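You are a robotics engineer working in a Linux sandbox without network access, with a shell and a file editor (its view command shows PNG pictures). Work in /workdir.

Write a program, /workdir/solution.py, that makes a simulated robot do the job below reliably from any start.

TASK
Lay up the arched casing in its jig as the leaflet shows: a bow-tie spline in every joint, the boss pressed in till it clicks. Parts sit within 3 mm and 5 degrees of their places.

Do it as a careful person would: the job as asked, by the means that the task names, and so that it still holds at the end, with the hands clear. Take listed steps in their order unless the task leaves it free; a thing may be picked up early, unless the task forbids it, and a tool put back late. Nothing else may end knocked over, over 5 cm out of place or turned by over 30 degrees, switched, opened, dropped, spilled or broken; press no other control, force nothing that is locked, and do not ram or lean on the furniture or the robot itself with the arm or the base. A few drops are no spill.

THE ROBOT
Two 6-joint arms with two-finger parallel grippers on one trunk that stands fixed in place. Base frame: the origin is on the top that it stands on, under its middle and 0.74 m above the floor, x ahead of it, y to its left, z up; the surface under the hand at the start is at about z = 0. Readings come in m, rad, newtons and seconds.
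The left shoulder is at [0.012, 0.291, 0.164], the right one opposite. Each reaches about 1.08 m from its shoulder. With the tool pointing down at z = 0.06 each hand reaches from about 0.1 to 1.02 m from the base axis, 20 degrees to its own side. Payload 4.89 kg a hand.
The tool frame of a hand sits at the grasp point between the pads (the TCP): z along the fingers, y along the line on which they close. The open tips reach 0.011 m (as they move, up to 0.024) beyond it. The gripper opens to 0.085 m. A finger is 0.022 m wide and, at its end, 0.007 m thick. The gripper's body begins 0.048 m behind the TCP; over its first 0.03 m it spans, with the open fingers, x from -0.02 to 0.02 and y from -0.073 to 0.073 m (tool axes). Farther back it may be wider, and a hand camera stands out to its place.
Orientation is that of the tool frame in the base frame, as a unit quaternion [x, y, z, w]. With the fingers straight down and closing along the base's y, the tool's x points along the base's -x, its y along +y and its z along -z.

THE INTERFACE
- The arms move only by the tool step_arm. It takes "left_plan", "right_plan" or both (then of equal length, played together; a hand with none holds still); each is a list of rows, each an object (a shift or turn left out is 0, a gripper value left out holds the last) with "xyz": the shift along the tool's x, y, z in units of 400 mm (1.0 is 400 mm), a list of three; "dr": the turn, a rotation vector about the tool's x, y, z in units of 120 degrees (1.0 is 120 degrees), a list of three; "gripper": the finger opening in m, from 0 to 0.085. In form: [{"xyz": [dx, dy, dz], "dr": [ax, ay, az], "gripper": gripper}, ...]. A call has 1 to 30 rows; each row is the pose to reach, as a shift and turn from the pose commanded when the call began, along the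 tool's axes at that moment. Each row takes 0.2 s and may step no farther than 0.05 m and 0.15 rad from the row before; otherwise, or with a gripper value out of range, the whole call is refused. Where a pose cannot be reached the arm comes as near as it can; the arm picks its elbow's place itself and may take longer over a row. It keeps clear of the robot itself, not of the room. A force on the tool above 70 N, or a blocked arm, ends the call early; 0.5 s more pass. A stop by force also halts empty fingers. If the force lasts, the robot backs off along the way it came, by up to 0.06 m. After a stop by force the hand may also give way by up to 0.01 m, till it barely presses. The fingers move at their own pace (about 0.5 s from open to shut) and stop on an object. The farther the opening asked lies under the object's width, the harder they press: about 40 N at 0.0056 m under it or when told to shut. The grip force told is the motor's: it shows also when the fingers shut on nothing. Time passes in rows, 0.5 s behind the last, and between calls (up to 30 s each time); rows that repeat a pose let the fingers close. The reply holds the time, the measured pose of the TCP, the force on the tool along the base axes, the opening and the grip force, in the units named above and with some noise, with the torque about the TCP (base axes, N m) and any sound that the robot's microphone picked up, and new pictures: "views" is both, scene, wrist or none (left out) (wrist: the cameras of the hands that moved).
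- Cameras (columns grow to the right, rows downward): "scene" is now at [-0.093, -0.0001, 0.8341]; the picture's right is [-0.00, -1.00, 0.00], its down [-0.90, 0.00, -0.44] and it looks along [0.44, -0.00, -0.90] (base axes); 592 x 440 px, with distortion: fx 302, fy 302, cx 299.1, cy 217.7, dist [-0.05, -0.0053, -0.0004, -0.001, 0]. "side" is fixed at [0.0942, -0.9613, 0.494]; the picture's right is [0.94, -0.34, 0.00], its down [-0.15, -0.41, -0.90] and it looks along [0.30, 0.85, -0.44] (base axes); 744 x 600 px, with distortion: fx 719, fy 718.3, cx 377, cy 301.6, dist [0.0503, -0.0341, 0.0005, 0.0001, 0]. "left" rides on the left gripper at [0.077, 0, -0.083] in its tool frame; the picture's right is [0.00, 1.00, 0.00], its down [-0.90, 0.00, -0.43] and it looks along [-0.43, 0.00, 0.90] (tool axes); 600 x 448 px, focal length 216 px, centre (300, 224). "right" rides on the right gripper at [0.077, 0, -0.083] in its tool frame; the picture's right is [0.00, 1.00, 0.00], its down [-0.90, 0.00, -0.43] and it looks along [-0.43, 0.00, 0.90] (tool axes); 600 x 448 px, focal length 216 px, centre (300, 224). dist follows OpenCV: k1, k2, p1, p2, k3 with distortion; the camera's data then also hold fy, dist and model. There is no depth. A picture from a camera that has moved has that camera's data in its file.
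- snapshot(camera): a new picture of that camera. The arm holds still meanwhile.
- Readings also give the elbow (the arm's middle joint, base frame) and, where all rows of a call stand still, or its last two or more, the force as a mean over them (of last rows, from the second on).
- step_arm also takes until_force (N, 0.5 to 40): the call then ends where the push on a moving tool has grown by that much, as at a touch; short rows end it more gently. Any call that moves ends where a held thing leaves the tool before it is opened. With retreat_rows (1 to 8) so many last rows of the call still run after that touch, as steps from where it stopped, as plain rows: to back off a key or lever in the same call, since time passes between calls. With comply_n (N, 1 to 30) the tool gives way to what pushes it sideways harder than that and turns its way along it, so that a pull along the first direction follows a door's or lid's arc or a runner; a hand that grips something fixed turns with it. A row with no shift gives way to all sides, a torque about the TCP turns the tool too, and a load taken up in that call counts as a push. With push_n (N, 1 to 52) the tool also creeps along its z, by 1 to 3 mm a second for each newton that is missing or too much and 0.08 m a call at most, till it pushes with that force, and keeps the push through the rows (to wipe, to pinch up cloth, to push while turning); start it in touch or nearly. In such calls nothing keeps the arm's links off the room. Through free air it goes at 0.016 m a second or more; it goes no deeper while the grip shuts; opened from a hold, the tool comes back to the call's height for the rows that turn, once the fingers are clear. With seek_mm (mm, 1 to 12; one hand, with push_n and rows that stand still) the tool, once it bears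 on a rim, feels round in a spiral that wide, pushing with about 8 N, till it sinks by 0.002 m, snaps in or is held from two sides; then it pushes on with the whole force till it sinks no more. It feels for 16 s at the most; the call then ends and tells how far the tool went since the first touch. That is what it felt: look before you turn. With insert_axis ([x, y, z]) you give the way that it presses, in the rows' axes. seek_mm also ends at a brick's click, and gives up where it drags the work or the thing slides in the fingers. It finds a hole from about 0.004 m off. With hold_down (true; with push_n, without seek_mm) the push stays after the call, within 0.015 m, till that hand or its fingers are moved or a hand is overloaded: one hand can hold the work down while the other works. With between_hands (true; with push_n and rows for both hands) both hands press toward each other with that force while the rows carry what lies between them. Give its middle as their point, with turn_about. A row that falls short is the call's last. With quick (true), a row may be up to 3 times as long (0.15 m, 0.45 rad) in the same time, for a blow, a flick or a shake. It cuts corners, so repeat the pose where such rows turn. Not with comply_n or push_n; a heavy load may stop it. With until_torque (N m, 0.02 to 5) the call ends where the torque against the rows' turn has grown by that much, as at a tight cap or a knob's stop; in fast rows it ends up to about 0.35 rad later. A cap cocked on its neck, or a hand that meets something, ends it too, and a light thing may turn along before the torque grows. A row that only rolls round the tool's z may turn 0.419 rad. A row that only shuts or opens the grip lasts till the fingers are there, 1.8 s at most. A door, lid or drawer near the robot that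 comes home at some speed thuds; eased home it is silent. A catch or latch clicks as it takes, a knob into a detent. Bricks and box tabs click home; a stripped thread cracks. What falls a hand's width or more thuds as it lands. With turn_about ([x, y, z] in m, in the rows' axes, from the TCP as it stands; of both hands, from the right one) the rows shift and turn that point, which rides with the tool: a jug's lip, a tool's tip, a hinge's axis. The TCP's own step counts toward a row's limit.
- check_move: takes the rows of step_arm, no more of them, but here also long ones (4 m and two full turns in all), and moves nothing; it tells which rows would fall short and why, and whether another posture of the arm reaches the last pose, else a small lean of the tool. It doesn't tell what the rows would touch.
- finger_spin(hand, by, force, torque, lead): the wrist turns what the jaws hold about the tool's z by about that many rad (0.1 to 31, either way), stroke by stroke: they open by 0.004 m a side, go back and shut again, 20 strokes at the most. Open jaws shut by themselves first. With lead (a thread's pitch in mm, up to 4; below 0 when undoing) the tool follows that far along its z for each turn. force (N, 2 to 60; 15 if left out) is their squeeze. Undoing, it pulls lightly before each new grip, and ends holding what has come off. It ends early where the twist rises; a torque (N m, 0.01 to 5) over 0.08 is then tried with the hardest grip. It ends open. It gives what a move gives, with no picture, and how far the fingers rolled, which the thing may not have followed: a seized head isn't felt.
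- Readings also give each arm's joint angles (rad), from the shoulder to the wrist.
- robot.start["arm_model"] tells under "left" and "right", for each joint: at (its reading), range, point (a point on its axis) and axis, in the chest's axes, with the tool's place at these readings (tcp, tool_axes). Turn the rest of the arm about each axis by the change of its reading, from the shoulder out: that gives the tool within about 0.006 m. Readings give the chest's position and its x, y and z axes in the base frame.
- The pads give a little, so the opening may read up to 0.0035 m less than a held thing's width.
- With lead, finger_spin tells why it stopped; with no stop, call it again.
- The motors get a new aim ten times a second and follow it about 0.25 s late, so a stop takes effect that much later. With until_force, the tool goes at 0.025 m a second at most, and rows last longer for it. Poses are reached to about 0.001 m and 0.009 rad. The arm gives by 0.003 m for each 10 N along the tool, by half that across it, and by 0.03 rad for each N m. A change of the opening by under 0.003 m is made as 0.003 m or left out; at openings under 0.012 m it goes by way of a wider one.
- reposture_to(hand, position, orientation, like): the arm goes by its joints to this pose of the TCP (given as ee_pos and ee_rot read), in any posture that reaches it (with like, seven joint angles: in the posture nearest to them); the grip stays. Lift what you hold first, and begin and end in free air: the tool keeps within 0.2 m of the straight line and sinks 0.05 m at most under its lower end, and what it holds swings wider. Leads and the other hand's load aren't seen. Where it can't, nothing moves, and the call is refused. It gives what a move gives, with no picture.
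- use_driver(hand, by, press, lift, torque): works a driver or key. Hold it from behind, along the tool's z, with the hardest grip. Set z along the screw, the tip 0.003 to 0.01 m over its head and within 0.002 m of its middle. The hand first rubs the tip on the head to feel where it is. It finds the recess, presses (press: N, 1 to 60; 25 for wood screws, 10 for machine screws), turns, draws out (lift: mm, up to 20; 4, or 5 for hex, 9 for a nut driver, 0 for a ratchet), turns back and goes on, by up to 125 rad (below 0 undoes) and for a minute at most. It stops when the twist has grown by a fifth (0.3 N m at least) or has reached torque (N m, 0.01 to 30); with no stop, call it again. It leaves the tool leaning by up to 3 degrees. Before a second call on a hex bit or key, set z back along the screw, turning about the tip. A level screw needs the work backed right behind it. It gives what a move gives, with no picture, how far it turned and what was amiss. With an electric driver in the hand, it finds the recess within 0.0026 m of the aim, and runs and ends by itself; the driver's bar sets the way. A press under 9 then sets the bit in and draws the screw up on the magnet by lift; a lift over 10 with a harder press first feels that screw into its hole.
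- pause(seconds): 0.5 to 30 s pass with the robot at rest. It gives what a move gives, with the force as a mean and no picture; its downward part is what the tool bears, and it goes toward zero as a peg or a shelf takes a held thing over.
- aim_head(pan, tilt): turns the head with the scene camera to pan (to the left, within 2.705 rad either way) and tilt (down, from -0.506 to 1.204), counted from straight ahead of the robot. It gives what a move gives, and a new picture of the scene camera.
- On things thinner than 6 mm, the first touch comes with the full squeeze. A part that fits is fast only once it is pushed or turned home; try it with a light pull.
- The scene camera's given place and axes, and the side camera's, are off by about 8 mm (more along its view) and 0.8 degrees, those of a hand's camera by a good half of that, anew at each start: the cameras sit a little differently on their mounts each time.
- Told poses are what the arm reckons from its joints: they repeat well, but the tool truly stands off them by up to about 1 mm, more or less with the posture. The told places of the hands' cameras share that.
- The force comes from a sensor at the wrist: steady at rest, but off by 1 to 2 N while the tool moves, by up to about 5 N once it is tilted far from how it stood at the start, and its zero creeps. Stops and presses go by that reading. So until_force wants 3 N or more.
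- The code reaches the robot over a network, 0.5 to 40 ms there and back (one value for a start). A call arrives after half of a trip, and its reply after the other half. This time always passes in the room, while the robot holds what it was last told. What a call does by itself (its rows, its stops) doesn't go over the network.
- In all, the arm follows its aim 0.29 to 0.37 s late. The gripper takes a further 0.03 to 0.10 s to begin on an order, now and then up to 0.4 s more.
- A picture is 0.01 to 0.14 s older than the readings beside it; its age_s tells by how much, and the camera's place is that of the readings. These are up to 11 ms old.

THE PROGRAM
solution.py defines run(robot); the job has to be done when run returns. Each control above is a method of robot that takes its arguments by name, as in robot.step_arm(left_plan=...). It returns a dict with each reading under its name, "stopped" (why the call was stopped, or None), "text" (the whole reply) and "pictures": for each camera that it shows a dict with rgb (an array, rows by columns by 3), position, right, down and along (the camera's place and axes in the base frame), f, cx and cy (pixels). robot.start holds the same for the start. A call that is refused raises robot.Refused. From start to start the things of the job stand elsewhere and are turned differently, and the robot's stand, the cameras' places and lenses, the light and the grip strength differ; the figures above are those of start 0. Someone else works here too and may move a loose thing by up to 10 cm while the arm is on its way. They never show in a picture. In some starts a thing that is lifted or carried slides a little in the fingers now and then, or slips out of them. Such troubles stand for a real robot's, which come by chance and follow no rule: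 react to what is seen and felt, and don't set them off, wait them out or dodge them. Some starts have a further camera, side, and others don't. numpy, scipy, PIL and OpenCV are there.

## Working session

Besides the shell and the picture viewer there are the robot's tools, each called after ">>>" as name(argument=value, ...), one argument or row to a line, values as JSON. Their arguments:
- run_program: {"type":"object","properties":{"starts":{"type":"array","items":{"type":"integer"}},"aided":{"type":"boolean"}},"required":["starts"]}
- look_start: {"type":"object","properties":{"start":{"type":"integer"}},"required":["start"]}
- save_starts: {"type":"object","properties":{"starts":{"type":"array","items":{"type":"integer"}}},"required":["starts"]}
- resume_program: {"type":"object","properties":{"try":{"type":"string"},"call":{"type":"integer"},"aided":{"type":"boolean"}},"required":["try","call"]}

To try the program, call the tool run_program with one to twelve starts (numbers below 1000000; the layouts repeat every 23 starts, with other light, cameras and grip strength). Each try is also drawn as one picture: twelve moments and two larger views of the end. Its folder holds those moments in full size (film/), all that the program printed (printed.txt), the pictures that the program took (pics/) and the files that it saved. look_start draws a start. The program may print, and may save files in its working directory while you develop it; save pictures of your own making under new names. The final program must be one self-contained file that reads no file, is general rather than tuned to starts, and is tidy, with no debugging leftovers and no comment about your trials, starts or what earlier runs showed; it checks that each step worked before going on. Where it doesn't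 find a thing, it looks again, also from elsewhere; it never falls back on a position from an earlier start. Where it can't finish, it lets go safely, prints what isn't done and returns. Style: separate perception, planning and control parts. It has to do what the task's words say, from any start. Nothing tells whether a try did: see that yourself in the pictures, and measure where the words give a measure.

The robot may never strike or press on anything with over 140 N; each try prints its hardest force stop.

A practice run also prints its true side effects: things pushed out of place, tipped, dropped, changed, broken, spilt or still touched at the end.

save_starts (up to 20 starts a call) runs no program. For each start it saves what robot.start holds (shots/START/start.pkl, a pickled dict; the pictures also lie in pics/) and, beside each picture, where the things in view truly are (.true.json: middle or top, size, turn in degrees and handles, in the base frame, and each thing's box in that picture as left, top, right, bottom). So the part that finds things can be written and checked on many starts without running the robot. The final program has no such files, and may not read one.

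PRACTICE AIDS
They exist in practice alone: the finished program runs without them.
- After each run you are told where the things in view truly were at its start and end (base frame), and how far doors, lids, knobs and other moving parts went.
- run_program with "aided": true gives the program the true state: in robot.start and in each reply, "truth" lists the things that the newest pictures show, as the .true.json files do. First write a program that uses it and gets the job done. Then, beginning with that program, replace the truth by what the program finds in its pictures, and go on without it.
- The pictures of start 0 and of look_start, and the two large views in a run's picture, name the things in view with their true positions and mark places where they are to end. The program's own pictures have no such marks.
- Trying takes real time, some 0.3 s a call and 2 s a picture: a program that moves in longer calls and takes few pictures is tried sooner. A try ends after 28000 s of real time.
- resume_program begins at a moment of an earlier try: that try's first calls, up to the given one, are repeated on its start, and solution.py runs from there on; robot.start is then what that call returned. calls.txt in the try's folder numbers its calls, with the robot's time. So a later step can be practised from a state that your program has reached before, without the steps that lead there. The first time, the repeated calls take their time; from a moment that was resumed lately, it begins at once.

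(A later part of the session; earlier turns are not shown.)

```bash
cd /workdir; ls; wc -l src/*.py; cat build.sh; cat src/10_shapes.py
```

```text
build.sh
dev
pics
runs
shots
solution.py
src
start0
view
  312 src/10_shapes.py
  108 src/20_robot.py
  302 src/30_vision.py
  185 src/40_world.py
  355 src/50_plan.py
   86 src/60_control.py
  281 src/70_job.py
   84 src/90_dev.py
 1713 total
#!/bin/bash
# build.sh [dev]: join the sections into solution.py (dev adds the recorder)
cd /workdir
cat src/[1-8]*.py > dev/sol.py
cp dev/sol.py solution.py
[ "$1" = dev ] && cat src/9*.py >> solution.py
exit 0
"""Lay up the arched casing in its jig: keystone, imposts, segments, splines and boss, in the leaflet's order.

The file has five parts: models of the things and of the robot, perception, planning, control, and the job.
Lengths are in metres, angles in radians, and poses are 4x4 matrices in the base frame.
"""
import functools
import itertools
import re
from collections import namedtuple

import cv2
import numpy as np
from numpy.linalg import inv, norm
from scipy.spatial.transform import Rotation

HANDS = ("right", "left")
UP = np.array([0.0, 0.0, 1.0])
DEG = np.pi / 180


# ======================================================================================================
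# Models: geometry, the things of the job, the robot
# ======================================================================================================

def rigid(shift=(0, 0, 0), turn=(0, 0, 0)):
    """The pose with this translation and rotation vector."""
    pose = np.eye(4)
    pose[:3, :3] = cv2.Rodrigues(np.array(turn, float))[0]
    pose[:3, 3] = shift
    return pose


def flat(x=0.0, y=0.0, z=0.0, yaw=0.0):
    return rigid((x, y, z), (0, 0, yaw))


def moved(pose, shift):
    pose = pose.copy()
    pose[..., :3, 3] += shift
    return pose


def apply(pose, points):
    return points @ pose[..., :3, :3].swapaxes(-1, -2) + pose[..., None, :3, 3]


def unit(vectors):
    return vectors / np.maximum(norm(vectors, axis=-1, keepdims=True), 1e-12)


def turn_between(a, b):
    """The rotation vector from pose a to pose b, in a's axes."""
    return Rotation.from_matrix(a[:3, :3].T @ b[:3, :3]).as_rotvec()


def blend(a, b, share):
    return moved(a, share * (b[:3, 3] - a[:3, 3])) @ rigid(turn=share * turn_between(a, b))


def arc(radius, start, end, pieces):
    angles = np.linspace(start, end, pieces + 1)
    return radius * np.c_[np.cos(angles), np.sin(angles)]


def mirrored(outline):
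    return (np.asarray(outline) * [-1, 1])[::-1]


def both_sides(half):
    return np.vstack([half, mirrored(half)])


def widened(outline, by):
    """A counter-clockwise outline with its sides moved outward."""
    sides = unit(np.roll(outline, -1, 0) - outline)
    after = np.c_[sides[:, 1], -sides[:, 0]]
    before = np.roll(after, 1, 0)
    return outline + by * (after + before) / (1 + (after * before).sum(1))[:, None]


def at_height(outline, z):
    return np.c_[outline, np.full(len(outline), z)]


def rim(outline, z, closed=True):
    corners = at_height(outline, z)
    edges = np.stack([corners, np.roll(corners, -1, 0)], 1)
    return edges if closed else edges[:-1]


def posts(corners, low, high):
    return np.stack([at_height(corners, low), at_height(corners, high)], 1)


def block(outline, low, high):
    return np.vstack([at_height(outline, low), at_height(outline, high)])


def box(low, high):
    return np.array(list(itertools.product(*zip(low, high))), float)


def fill(image, points, value):
    """Paint the convex hull of some pixel coordinates."""
    hull = cv2.convexHull(np.clip(points, -5000, 5000).astype(np.float32))
    cv2.fillConvexPoly(image, np.round(hull * 16).astype(np.int32), value, shift=4)


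# A way to hold a part: the point between the pads, the closing line's angle, the width, how awkward it is.
Grip = namedtuple("Grip", "centre angle width cost")


def with_offsets(grip, by, width=None):
    """A grip, and the two more awkward ones with the pads slid sideways along their faces."""
    across = by * np.array([-np.sin(grip.angle), np.cos(grip.angle), 0])
    return [grip] + [Grip(grip.centre + side * across, grip.angle, width or grip.width, grip.cost + 4) for side in (1, -1)]


class Shape:
    """A rigid thing in its own frame, standing on z = 0.

    edges: its visible edges; layers: (outline, bottom, top), later ones replacing earlier ones;
    blocks: convex pieces that cover it; turns: the yaws that leave it alike; rests: the other ways
    it can lie; sunk: how much of it ends up hidden in its place.
    """
    CELL = 0.00025

    def __init__(self, name, edges, layers, blocks, grips=(), turns=(0,), rests=(), sunk=0.0):
        self.name, self.edges, self.blocks = name, np.vstack(edges), blocks
        self.grips, self.turns, self.sunk = grips, turns, sunk
        self.corners = np.vstack(blocks)
        self.low, self.high = self.corners.min(0), self.corners.max(0)
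        self.centre = (self.low + self.high) / 2
        self.radius = norm(self.corners - self.centre, axis=1).max()
        self.rests = [np.eye(4)] + [self._resting(turn) for turn in rests]
        columns, rows = ((self.high - self.low)[:2] / self.CELL).astype(int) + 5
        self.bottom, self.top = np.full((2, rows, columns), -1, np.float32)
        for outline, bottom, top in layers:
            cells = np.round(self._cells(outline) * 16).astype(np.int32)
            cv2.fillPoly(self.bottom, [cells], float(bottom), shift=4)
            cv2.fillPoly(self.top, [cells], float(top), shift=4)
        self.top = cv2.erode(self.top, np.ones((3, 3), np.uint8))

    def _cells(self, points):
        return (points[..., :2] - self.low[:2]) / self.CELL + 2

    def _resting(self, turn):
        pose = rigid(turn=turn)
        corners = apply(pose, self.corners)
        return moved(pose, -np.r_[apply(pose, self.centre[None])[0, :2], corners[:, 2].min()])

    def hides(self, points, eye):
        """Which points this shape hides from the eye, all given in its frame."""
        rays = unit(eye - points) + 1e-9
        ends = (np.stack([self.low, self.high])[:, None] - points) / rays
        enter, leave = np.maximum(ends.min(0).max(1), 0.0008), ends.max(0).min(1)
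        near = np.flatnonzero(enter < leave)
        steps = enter[near, None] + (leave - enter)[near, None] * np.linspace(0, 1, 30) ** 1.5
        probes = points[near, None] + rays[near, None] * steps[..., None]
        column, row = np.moveaxis(np.round(self._cells(probes)).astype(int), -1, 0)
        inside = (probes[..., 2] < self.top[row, column] - 0.0002) & (probes[..., 2] > self.bottom[row, column] + 0.0002)
        hidden = np.zeros(len(points), bool)
        hidden[near] = inside.any(1)
        return hidden


JIG_TOP, JIG_FLOOR = 0.024, 0.018
INNER, MIDDLE, OUTER = 0.128, 0.154, 0.180
THICK, POCKET_FLOOR, HEAD_TOP = 0.022, 0.012, 0.030
KEY_ANGLE, SEGMENT_ANGLE = 9 * DEG, 40.5 * DEG
KEY_MIDDLE, HOLE_MIDDLE = 0.1656, 0.1885
BOSS_STEM = 0.009


def pocket(mouth, inward):
    """The outline of a half bow-tie that starts at mouth and runs at the angle inward."""
    along = np.array([np.cos(inward), np.sin(inward)])
    across = np.array([along[1], -along[0]])
    return mouth + np.array([[0.006, 0], [0.0105, 0.0184], [-0.0105, 0.0184], [-0.006, 0]]) @ [across, along]


def make_jig():
    plate = both_sides([[0.21, -0.0662], [0.21, 0.222]])
    inner, outer = INNER - 0.0005, OUTER + 0.0005
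    recess = both_sides(np.vstack([
        arc(inner, np.arcsin(0.126 / inner), 0.004, 16),
        [[0.1235, 0.0005], [0.1235, -0.0485], [0.1845, -0.0485], [0.1845, 0.0005]],
        arc(outer, 0.004, np.arccos(0.029 / outer), 16), [[0.033, 0.2055]]]))
    mouth = widened(recess, 0.0006)
    return Shape("jig", [rim(plate, JIG_TOP), rim(plate, 0), rim(mouth, JIG_TOP - 0.0003), rim(recess, JIG_FLOOR)],
                 [(plate, 0, JIG_TOP), (mouth, 0, JIG_FLOOR)], [block(plate, 0, JIG_TOP)])


def make_keystone():
    def side(distance):
        return np.array([distance * np.tan(KEY_ANGLE) + 0.0001, distance - KEY_MIDDLE])

    foot, neck, crown = side(0.1262), side(0.1724), side(0.2053)
    notch = pocket(side(MIDDLE * np.cos(KEY_ANGLE)), np.pi - KEY_ANGLE)
    body, head = both_sides([foot, crown]), both_sides([neck, crown])
    flank = np.vstack([foot, notch[::-1], neck])
    hole = arc(0.0075, np.pi / 8, 2 * np.pi + np.pi / 8, 8)[:-1] + [0, HOLE_MIDDLE - KEY_MIDDLE]
    edges = [rim(np.vstack([mirrored(flank), flank]), THICK - 0.0004, False), rim(head, HEAD_TOP - 0.0011),
             rim(widened(head, -0.0015), HEAD_TOP + 0.0004), rim(hole, HEAD_TOP + 0.0004), rim(body, 0.0007),
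             rim(notch, POCKET_FLOOR), rim(mirrored(notch), POCKET_FLOOR),
             posts(body[[0, 3]], 0.001, THICK - 0.001), posts(body[1:3], 0.001, HEAD_TOP - 0.001)]
    layers = [(body, 0, THICK - 0.0004), (head, 0, HEAD_TOP - 0.0011), (widened(head, -0.0015), 0, HEAD_TOP),
              (hole, 0, 0.02), (notch, 0, POCKET_FLOOR), (mirrored(notch), 0, POCKET_FLOOR)]
    grips = with_offsets(Grip((0, 0, 0.012), np.pi / 2, 0.079, 0), 0.008) + [Grip((0, 0.006, 0.012), 0, 0.058, 2)]
    return Shape("keystone", edges, layers, [block(body, 0, THICK), block(head, 0, HEAD_TOP)], grips,
                 sunk=JIG_TOP - JIG_FLOOR)


def make_impost():
    body = both_sides([[0.03, -0.024], [0.03, 0.024]])
    notch = pocket(np.array([0, 0.024]), -np.pi / 2)
    edges = [rim(np.vstack([body[:2], notch[::-1], body[2:]]), THICK), rim(widened(body, -0.0005), 0.0005),
             rim(notch, POCKET_FLOOR), posts(body, 0.001, THICK - 0.001), posts(notch, POCKET_FLOOR, THICK - 0.001)]
    grips = (with_offsets(Grip((0, 0, 0.011), 0, 0.060, 0), 0.012)
             + with_offsets(Grip((0, 0, 0.011), np.pi / 2, 0.048, 0.2), 0.016))
    return Shape("impost", edges, [(body, 0, THICK), (notch, 0, POCKET_FLOOR)], [block(body, 0, THICK)], grips,
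                 sunk=JIG_TOP - JIG_FLOOR)


def make_segment():
    end = (np.pi - SEGMENT_ANGLE) / 2
    outer, inner = (arc(radius, end, np.pi - end, 6) - [0, MIDDLE] for radius in (OUTER + 0.0002, INNER))
    notch = pocket((outer[0] + inner[0]) / 2, end + np.pi / 2)
    body, face = np.vstack([outer, inner[::-1]]), np.vstack([inner[0], notch[::-1], outer[0]])
    edges = [rim(np.vstack([face, outer[1:-1], mirrored(face), inner[-2:0:-1]]), THICK - 0.0002), rim(body, 0.001),
             rim(notch, POCKET_FLOOR), rim(mirrored(notch), POCKET_FLOOR),
             posts(body[[0, 6, 7, 13]], 0.001, THICK - 0.001)]
    layers = [(body, 0, THICK - 0.0002), (notch, 0, POCKET_FLOOR), (mirrored(notch), 0, POCKET_FLOOR)]
    blocks = [block(np.vstack([outer[k:k + 2], inner[k:k + 2]]), 0, THICK) for k in range(6)]
    grips = [Grip((MIDDLE * np.sin(a), MIDDLE * (np.cos(a) - 1), 0.011), np.pi / 2 - a, 0.0525, abs(a) / (4 * DEG))
             for a in np.linspace(-1, 1, 5) * SEGMENT_ANGLE / 3]
    return Shape("segment", edges, layers, blocks, grips, sunk=JIG_TOP - JIG_FLOOR)


def make_spline():
    body = both_sides([[0.01, -0.018], [0.0056, 0], [0.01, 0.018]])
    edges = [rim(body, 0.023), rim(body, 0.0005), posts(body, 0.001, 0.022)]
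    blocks = [block(body[[0, 1, 4, 5]], 0, 0.024), block(body[1:5], 0, 0.024)]
    grips = (with_offsets(Grip((0, 0, 0.012), np.pi / 2, 0.036, 0), 0.006)
             + with_offsets(Grip((0, 0, 0.012), 0, 0.0166, 1), 0.011, 0.02))
    return Shape("spline", edges, [(body, 0, 0.023)], blocks, grips, turns=(0, np.pi),
                 rests=[(0, np.pi / 2, 0), (np.pi / 2, 0, 0)], sunk=THICK - POCKET_FLOOR)


def make_boss():
    cap, stem = arc(0.0139, 0, 2 * np.pi, 12)[:-1], arc(0.0065, 0, 2 * np.pi, 8)[:-1]
    grips = [Grip((0, 0, 0.014), angle, 0.027, 0) for angle in np.arange(6) * np.pi / 6]
    return Shape("boss", [rim(cap, 0.0192), rim(cap, BOSS_STEM), rim(stem, 0.0005)],
                 [(cap, BOSS_STEM, 0.0192), (stem, 0, 0.0192)],
                 [block(cap, BOSS_STEM, 0.0196), block(stem, 0, BOSS_STEM)], grips,
                 turns=np.arange(12) * np.pi / 6, sunk=BOSS_STEM)


def make_leaflet():
    corners = np.array([[x, y, z] for x in (-0.21, 0.21) for y, z in ((0, 0), (0.177, 0.265), (0.193, 0))])
    return Shape("leaflet", [corners[[[0, 1], [1, 4], [4, 3], [3, 0]]]], [], [corners])


JIG, LEAFLET = make_jig(), make_leaflet()
KEYSTONE, IMPOST, SEGMENT, SPLINE, BOSS = make_keystone(), make_impost(), make_segment(), make_spline(), make_boss()
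PART_SHAPES = (SEGMENT, KEYSTONE, IMPOST, SPLINE, BOSS)


class Thing:
    """A shape at a pose, and from how far it was last measured."""

    def __init__(self, shape, pose, seen_from=np.inf):
        self.shape, self.pose, self.seen_from = shape, pose, seen_from

    @property
    def middle(self):
        return apply(self.pose, self.shape.centre[None])[0]

    @property
    def blocks(self):
        return [apply(self.pose, corners) for corners in self.shape.blocks]


class Slot:
    """A place in the jig: its pose in the jig's frame, the slots it joins, and the part in it, if any."""

    def __init__(self, name, shape, pose, mates=()):
        self.name, self.shape, self.pose, self.mates, self.part = name, shape, pose, mates, None


def make_slots():
    """The places in the leaflet's order."""
    def on_arch(angle, z):
        return flat(MIDDLE * np.cos(angle), MIDDLE * np.sin(angle), z, angle - np.pi / 2)

    keystone = Slot("keystone", KEYSTONE, flat(0, KEY_MIDDLE, JIG_FLOOR))
    imposts, segments, splines = [], [], []
    for side, sign, foot in (("right", 1, 0), ("left", -1, np.pi)):
        impost = Slot(f"{side} impost", IMPOST, flat(sign * MIDDLE, -0.024, JIG_FLOOR))
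        lower = Slot(f"lower {side} segment", SEGMENT, on_arch(foot + sign * 0.5 * SEGMENT_ANGLE, JIG_FLOOR), [impost])
        upper = Slot(f"upper {side} segment", SEGMENT, on_arch(foot + sign * 1.5 * SEGMENT_ANGLE, JIG_FLOOR),
                     [lower, keystone])
        chain = [impost, lower, upper, keystone]
        for k, level in enumerate(("bottom", "middle", "top")):
            pose = on_arch(foot + sign * k * SEGMENT_ANGLE, JIG_FLOOR + POCKET_FLOOR) @ flat(yaw=np.pi / 2)
            splines.append(Slot(f"{level} {side} spline", SPLINE, pose, chain[k:k + 2]))
        imposts.append(impost)
        segments += [lower, upper]
    boss = Slot("boss", BOSS, flat(0, HOLE_MIDDLE, JIG_FLOOR + HEAD_TOP - BOSS_STEM), [keystone])
    return [keystone] + imposts + segments + splines + [boss]
```

```bash
cd /workdir; cat src/60_control.py src/70_job.py src/90_dev.py
```

```text
# ======================================================================================================
# Control: turning poses into the robot's rows
# ======================================================================================================

class Driver:
    """Moves the hands through given tool poses and keeps track of what they were last told."""
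    SHIFT_UNIT, TURN_UNIT, ROWS_PER_CALL = 0.4, 120 * DEG, 20

    def __init__(self, robot):
        self.robot, self.reading = robot, robot.start
        self.told = {hand: self.tool(hand) for hand in HANDS}

    def tool(self, hand):
        return rigid(self.reading[f"{hand}_ee_pos"], Rotation.from_quat(self.reading[f"{hand}_ee_rot"]).as_rotvec())

    def posture(self, hand):
        return posture_for(hand, self.tool(hand))

    def gap(self, hand):
        return float(np.clip(self.reading[f"{hand}_finger_gap"], 0, WIDEST))

    def picture(self, camera):
        return self.robot.snapshot(camera=camera)["pictures"][camera]

    def aim_head(self, pan, tilt):
        return self.robot.aim_head(pan=pan, tilt=tilt)["pictures"]["scene"]

    def _rows(self, hand, tools, gap=None):
        rows = [{"xyz": (np.round((inv(self.told[hand]) @ tool)[:3, 3], 4) / self.SHIFT_UNIT).tolist(),
                 "dr": (turn_between(self.told[hand], tool) / self.TURN_UNIT).tolist()} for tool in tools]
        return rows if gap is None else [dict(row, gripper=float(gap)) for row in rows]

    def first_unreachable(self, hand, tools):
        """The index of the first of these poses that the controller would not reach, or None."""
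        text = self.robot.check_move(**{f"{hand}_plan": self._rows(hand, tools)})["text"]
        short = re.search(r"fall short: rows? (\d+)", text)
        return int(short.group(1)) - 1 if short else None

    def follow(self, hand, tools, gap=None, **options):
        """Go through the poses, one row each; True if the last was reached without a stop."""
        steps = [self.told[hand]]
        for tool in tools:
            steps += self._between(steps[-1], tool, 0.049)
        for first in range(1, len(steps), self.ROWS_PER_CALL):
            part = steps[first:first + self.ROWS_PER_CALL]
            self.reading = self.robot.step_arm(**{f"{hand}_plan": self._rows(hand, part, gap)}, **options)
            tool = self.tool(hand)
            arrived = norm(tool[:3, 3] - part[-1][:3, 3]) < 0.004 and norm(turn_between(tool, part[-1])) < 0.04
            if self.reading["stopped"] or not arrived or "push_n" in options:
                self.told[hand] = tool
                return False
            self.told[hand] = blend(part[-1], tool, 0.25)
        return True

    @staticmethod
    def _between(start, end, step):
        rows = int(max(norm(end[:3, 3] - start[:3, 3]) / step, norm(turn_between(start, end)) / 0.148)) + 1
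        return [blend(start, end, (k + 1) / rows) for k in range(rows)]

    def line(self, hand, goals, step=0.02, **options):
        """Go straight from pose to pose, at a step per row."""
        tools = [self.told[hand]]
        for goal in goals:
            tools += self._between(tools[-1], goal, step)
        return self.follow(hand, tools[1:], **options)

    def align(self, hand, goal):
        """Go to a nearby pose, and correct what the arm misses it by."""
        self.line(hand, [goal])
        for _ in range(3):
            miss = goal[:3, 3] - self.tool(hand)[:3, 3]
            if norm(miss[:2]) < 0.0004 or norm(miss) > 0.004:
                break
            self.follow(hand, [moved(self.told[hand], 0.7 * miss)])

    def fingers(self, hand, gap):
        self.follow(hand, [self.told[hand]], gap)
        return self.gap(hand)

    def press(self, hand, force, rows=4, **options):
        """Push straight down with a force; returns what the robot says about it."""
        down = (-self.told[hand][2, :3]).tolist()
        self.follow(hand, [self.told[hand]] * rows, push_n=force, insert_axis=down, **options)
        return self.reading["text"]


# ======================================================================================================
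# The job
# ======================================================================================================

class Stuck(Exception):
    """The job cannot go on."""


class Job:
    HEAD_AIMS = ((0.0, 1.11), (0.3, 1.0), (-0.3, 1.0), (0.0, 0.85))
    TRIES_PER_SLOT = 14

    def __init__(self, robot):
        self.driver = Driver(robot)
        self.mounts = {camera: np.eye(4) for camera in HANDS + ("scene",)}
        self.world, self.hand, self.refused = None, None, []

    # ---- looking -------------------------------------------------------------------------------------

    def view(self, camera, picture=None, arms=None):
        blocks = [block for arm in arms or self.arms() for block in robot_blocks(arm, camera)]
        return View(picture or self.driver.picture(camera), self.mounts[camera], blocks + MAST_FOOT + [MAST])

    def arms(self):
        return [Arm(hand, self.driver.posture(hand), self.driver.gap(hand)) for hand in HANDS]

    def look(self):
        """Take a picture with the working hand and bring the map up to date."""
        view = self.view(self.hand)
        self.world.read_close_view(view, self.hand)
        return view

    def find_workplace(self):
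        """Find the table, the jig and the leaflet from the head, then measure the jig with both hands."""
        for pan, tilt in self.HEAD_AIMS:
            picture = self.driver.aim_head(pan, tilt)
            view = self.view("scene", picture)
            blue = view.table_warmth()
            table = None if blue is None else find_table(view, blue)
            jig, leaflet = (None if table is None else find(view, blue, table) for find in (find_jig, find_leaflet))
            if jig and leaflet:
                break
        else:
            raise Stuck("the jig or the leaflet was not found")
        self.world = World(table, jig, leaflet)
        arms = self.arms()
        shots = [(hand, shot) for hand in HANDS[::-1] for shot in self.calibrate_hand(hand)]
        for reaches in ((12, 8, 5, 3), (3, 2, 2)):
            self.mounts["scene"] = calibrate([view], self.mounts["scene"], self.world.jig, 1e-5, reaches)[0]
            view = self.view("scene", picture, arms)
        self.world = World(find_table(view, blue), self.world.jig, find_leaflet(view, blue, table) or leaflet)
        self.world.read_overview(view)
        for hand, shot in shots:
            self.world.read_close_view(self.view(hand, *shot), hand)

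    def calibrate_hand(self, hand):
        """Learn how a hand's camera sits on its mount; returns the pictures taken for it."""
        self.use(hand)
        shots = []
        for posture in calibration_postures(Space(self.world, hand), self.world.jig):
            if self.travel(posture, WIDEST):
                shots.append((self.driver.picture(hand), self.arms()))
        for reaches in ((20, 14, 10, 6, 4), (4, 3, 2, 2)):
            views = [self.view(hand, *shot) for shot in shots]
            self.mounts[hand], self.world.jig.pose, support = calibrate(views, self.mounts[hand], self.world.jig, 0.02, reaches)
        if len(shots) < 3 or support < 0.45:
            raise Stuck(f"the {hand} hand's camera does not make out the jig")
        return shots

    def search(self, shapes, looks=14):
        """Look round with the hands till enough parts of these shapes are known."""
        for _ in range(looks):
            if not set(shapes) & set(self.world.lacking()):
                return True
            options = [(worth * (1 if hand == self.hand else 0.5), hand, posture, shown) for hand in HANDS
                       for worth, posture, shown in search_views(Space(self.world, hand), self.world)]
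            for _, hand, posture, shown in sorted(options, key=lambda option: -option[0]):
                self.use(hand)
                if self.travel(posture, WIDEST):
                    self.look()
                    self.world.doubt[shown] *= 0.4
                    break
        return not set(shapes) & set(self.world.lacking())

    def find_again(self, shape):
        """Search anew for a part that is not where it was, starting from the head's overview."""
        for _ in range(2):
            self.use(None)
            self.world.read_overview(self.view("scene"))
            if self.search([shape], 8):
                return

    # ---- moving about --------------------------------------------------------------------------------

    def withdraw_from_start(self):
        """Raise both hands above everything, and fold the arms away."""
        for hand in HANDS:
            start = self.driver.posture(hand)
            raised = np.r_[start[:2], max(start[2], 0.33), start[3:]]
            folded = np.r_[start[0], PARKED[1], 0.38, PARKED[3:5], start[5]]
            self.driver.follow(hand, Arm(hand, sampled(hand, [start, raised, folded, PARKED])).tools[2::2], WIDEST)

    def use(self, hand):
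        """Make a hand the working one, parking the other."""
        if self.hand not in (None, hand) and not self.travel(PARKED, WIDEST):
            raise Stuck(f"the {self.hand} arm cannot get out of the way")
        self.hand = hand

    def travel(self, posture, gap, load=None):
        """Bring the working hand to a posture through free space; load: the points of a part that it carries."""
        for _ in range(3):
            path = Space(self.world, self.hand).path(self.driver.posture(self.hand), posture, gap, load)
            if path and self.driver.follow(self.hand, path + path[-1:], gap if load is None else None):
                return True
            if load is not None and not self.holding():
                return False
            tool = self.driver.told[self.hand]
            self.driver.line(self.hand, [moved(tool, 0.03 * way_out(tool))], until_force=15)
        return False

    def hover(self, tool, gap, load=None):
        return self.travel(posture_for(self.hand, moved(tool, STANDOFF * way_out(tool))), gap, load)

    def back_off(self, distance=STANDOFF):
        tool = self.driver.told[self.hand]
        clear = moved(tool, 0.012 * UP)
        self.driver.line(self.hand, [blend(tool, clear, 0.5), moved(tool, distance * way_out(tool))] * 1, 0.015)

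    def holding(self):
        return self.driver.gap(self.hand) > 0.008

    # ---- handling parts ------------------------------------------------------------------------------

    def choose(self, parts, planner):
        """The cheapest carry for any of the parts that has not been refused before, with its part."""
        best = None
        for part, hand in itertools.product(parts, HANDS):
            for carry in planner(hand, part):
                tools = (part.pose @ carry.hold, carry.goal @ carry.hold)
                if not any(hand == other and alike(tool, pose) for other, pose in self.refused for tool in tools):
                    cost = carry.cost + 0.9 * (hand != self.hand) + 0.5 * norm(part.middle - self.driver.tool(hand)[:3, 3])
                    if best is None or cost < best[0]:
                        best = cost, part, carry
                    break
        return best and best[1:]

    def take(self, part, carry):
        """Look at a part from close by, grip it and lift it; returns the tool's pose in its frame, or None."""
        driver, hand = self.driver, carry.hand
        self.use(hand)
        if not self.hover(part.pose @ carry.hold, carry.opening):
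            self.refused.append((hand, part.pose @ carry.hold))
            return None
        self.look()
        seen = self.world.same_part(part)
        if seen is None:
            return None
        tool = seen.pose @ carry.hold
        if Space(self.world, hand, target=seen).room_along(tool[None], way_out(tool)[None], carry.opening)[0] < TIGHTEST - 0.002:
            return None
        if driver.first_unreachable(hand, [moved(tool, 0.03 * way_out(tool)), tool]) is not None:
            self.refused.append((hand, tool))
            return None
        driver.line(hand, [moved(tool, 0.035 * way_out(tool))])
        if not driver.line(hand, [tool], until_force=8):
            self.back_off()
            return None
        gripped = driver.tool(hand)
        if abs(driver.fingers(hand, 0) - carry.width + 0.001) > 0.004:
            driver.fingers(hand, carry.opening)
            self.back_off()
            return None
        self.world.loose.remove(seen)
        self.back_off()
        return settled_hold(inv(seen.pose) @ gripped, carry.hold)

    def let_go(self, carry, part):
        """Open the fingers as far as there is room, and leave the part."""
        tool = self.driver.told[self.hand]
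        space = Space(self.world, self.hand, away=part)
        roomy = space.room_along(tool[None], way_out(tool)[None], carry.opening)[0] > TIGHTEST
        self.driver.fingers(self.hand, carry.opening if roomy else carry.width + RELEASE)
        self.back_off()

    def set_down(self, shape, carry, hold):
        """Stand the carried part on the free spot that is the carry's goal."""
        tool = carry.goal @ hold
        if not self.hover(tool, carry.width, apply(inv(hold), shape.corners)):
            return
        self.driver.line(self.hand, [moved(tool, 0.02 * way_out(tool))])
        self.driver.line(self.hand, [moved(tool, 0.003 * UP), moved(tool, -0.002 * UP)], until_force=5)
        part = Thing(shape, carry.goal)
        self.let_go(carry, None)
        self.world.loose.append(part)

    def seat(self, slot, carry, hold):
        """Put the carried part into its slot, and check that it sits there."""
        driver, hand, shape = self.driver, self.hand, slot.shape
        turn = inv(self.world.jig.pose @ slot.pose) @ carry.goal
        for _ in range(3):
            if not self.hover(carry.goal @ hold, carry.width, apply(inv(hold), shape.corners)):
                return
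            view, tool = self.view(hand), driver.tool(hand)
            hold = measure_hold(view, tool, shape, hold, carry.width)
            if hold is None:
                return
            goal = self.world.goal_for(view, slot, Thing(shape, tool @ inv(hold)))
            if goal is not None and self.insert(slot, goal, turn @ hold):
                guess = driver.tool(hand) @ inv(hold)
                self.let_go(carry, None)
                part, seated = self.world.inspect(self.view(hand), slot, guess)
                if seated:
                    part.pose = part.pose @ inv(turn)
                    slot.part = part
                elif part:
                    self.world.loose.append(part)
                return
            self.back_off()

    def insert(self, slot, goal, hold):
        """Lower a part into its place by feel; True if it went all the way."""
        driver, hand = self.driver, self.hand

        def at(outward, above):
            return goal @ flat(0, outward, above) @ hold

        def left_to_go():
            return (driver.tool(hand) @ inv(hold))[2, 3] - goal[2, 3]

        entry = slot.shape.sunk + 0.0025
        if slot.shape is SEGMENT:
            driver.line(hand, [at(0.003, THICK + 0.005)])
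            if not driver.line(hand, [at(0.003, entry), at(0, entry)], until_force=8):
                return False
        else:
            driver.line(hand, [at(0, entry + 0.012)])
        driver.align(hand, at(0, entry))
        driver.line(hand, [at(0, -0.001)], 0.003, until_force=10)
        if left_to_go() > 0.0015:
            driver.press(hand, 12, seek_mm=2)
        if slot.shape is BOSS:
            driver.press(hand, 35, 12)
        return left_to_go() < 0.0015

    def fill(self, slot):
        """Bring a part into a slot, by way of a free spot on the table if it cannot be taken there directly."""
        world = self.world
        for _ in range(self.TRIES_PER_SLOT):
            parts = [part for part in world.loose if part.shape is slot.shape]
            if not parts:
                self.find_again(slot.shape)
                continue
            direct = self.choose(parts, lambda hand, part: carries_to_slot(world, hand, part, slot))
            plan = direct or self.choose(parts, lambda hand, part: carries_to_table(world, hand, part))
            if not plan:
                raise Stuck(f"no part for the {slot.name} can be reached")
            part, carry = plan
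            hold = self.take(part, carry)
            if hold is not None and direct:
                self.seat(slot, carry, hold)
            elif hold is not None:
                self.set_down(part.shape, carry, hold)
            if slot.part:
                return
        raise Stuck(f"the {slot.name} would not go in")

    def assemble(self):
        self.withdraw_from_start()
        self.find_workplace()
        self.search(PART_SHAPES)
        for slot in self.world.slots:
            self.fill(slot)
        self.use(None)


def run(robot):
    job = Job(robot)
    try:
        job.assemble()
    except Stuck as reason:
        print(f"Not done: {reason}.")


# ---------------------------------------------------------------- development recorder (not in the final file)
import pickle, sys, time, traceback
np.set_printoptions(precision=1, suppress=True, linewidth=200)
_LOG, _CALLS, _LINES = [], [0], []


def _say(*a):
    line = ' '.join(str(x) for x in (f'#{_CALLS[0]}',) + a)
    _LINES.append(line)
    if _ECHO[0]: print(line, flush=True)
_ECHO = [False]


def _pose(T):
    return f"({T[0,3]*1000:.1f},{T[1,3]*1000:.1f},{T[2,3]*1000:.1f} yaw{np.degrees(np.arctan2(T[1,0],T[0,0])):.1f} tilt{np.degrees(np.arccos(np.clip(abs(T[2,2]),0,1))):.1f})"


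def _d(a, b):
    return f"{(inv(a) @ b)[:3,3]*1000}mm {np.degrees(turn_between(a, b))}deg"


class _Rec:
    def __init__(s, r):
        s.r, s.start, s.Refused = r, r.start, r.Refused
        _LOG.append(('start', {}, s._strip(r.start)))

    @staticmethod
    def _strip(rep):
        out = dict(rep)
        out['pictures'] = {c: dict(p, rgb=cv2.imencode('.png', np.ascontiguousarray(p['rgb']))[1]) for c, p in (rep.get('pictures') or {}).items()}
        return out

    def __getattr__(s, name):
        def call(**kw):
            _CALLS[0] += 1
            rep = getattr(s.r, name)(**kw)
            if not _ECHO[0]: _LOG.append((name, kw, s._strip(rep)))
            extra = [l for l in rep['text'].split('\n') if l and not l.startswith(('left_', 'right_', 'chest', 'head', 'clock', 'right joints', 'left joints'))]
            if name == 'step_arm' and (extra or rep['stopped']) or name == 'check_move' and 'short' in rep['text']:
                h = 'left' if 'left_plan' in kw else 'right'
                _say('   ', name, {k: v for k, v in kw.items() if 'plan' not in k and k != 'insert_axis'}, rep['stopped'], extra, rep.get(h + '_ee_pos'), rep.get(h + '_ft_force'), rep.get(h + '_finger_gap'))
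            return rep
        return call


def _spy(owner, name, show, before=None):
    f = owner[name] if isinstance(owner, dict) else getattr(owner, name)
    def g(*a, **k):
        if before: _say(before(*a, **k))
        r = f(*a, **k)
        t = show and show(r, *a, **k)
        if t: _say(t)
        return r
    if isinstance(owner, dict): owner[name] = g
    else: setattr(owner, name, g)


_G = globals()
_spy(_G, 'calibrate', lambda r, v, m, j, s, reaches: reaches[0] < 6 and f"calibrate n{len(v)} {_d(np.eye(4), r[0])} jig {_pose(r[1])} support {r[2]:.2f}")
_spy(_G, 'measure_hold', lambda r, v, t, s, h, w: f"  hold {'NONE' if r is None else _d(h, r)}")
_spy(World, 'goal_for', lambda r, w, v, s, c: f"  goal {'NONE' if r is None else _d(w.jig.pose @ s.pose, r)}")
_spy(World, 'inspect', lambda r, w, v, s, g: f"  inspect {s.name} {'NONE' if r[0] is None else _d(w.jig.pose @ s.pose, r[0].pose)} {r[1]}")
_spy(Job, 'look', lambda r, j: f"  look {j.hand} {len(j.world.loose)} known, lacking {[s.name for s in j.world.lacking()]} strays {len(j.world.strays)}")
_spy(Job, 'take', lambda r, j, p, c: f"  took {'NO' if r is None else _d(c.hold, r)} gap {j.driver.gap(c.hand)}", lambda j, p, c: f"take {p.shape.name} {_pose(p.pose)} {c.hand} w{c.width} cost {c.cost:.1f} tool {_pose(p.pose @ c.hold)} -> {_pose(c.goal)}")
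_spy(Job, 'insert', lambda r, j, s, g, h: f"  insert {r} {_d(g, j.driver.tool(j.hand) @ inv(h))} F {j.driver.reading[j.hand + '_ft_force']}")
_spy(Job, 'fill', None, lambda j, s: f"== {s.name} t={j.driver.reading['clock']}")
_spy(Job, 'travel', lambda r, *a, **k: not r and '  TRAVEL FAILED')
_spy(Job, 'find_again', None, lambda j, s: f"FIND AGAIN {s.name}")
_run = run


def run(robot):
    t0 = time.time()
    try:
        _run(_Rec(robot))
    except Exception:
        _say(traceback.format_exc()); print(traceback.format_exc()[-1200:])
    finally:
        if not _ECHO[0]:
            pickle.dump(_LOG, open('calls.pkl', 'wb'))
            open('log.txt', 'w').write('\n'.join(_LINES) + '\n')
            print(_CALLS[0], 'calls', round(time.time() - t0), 's real', round(time.process_time()), 's cpu')
```

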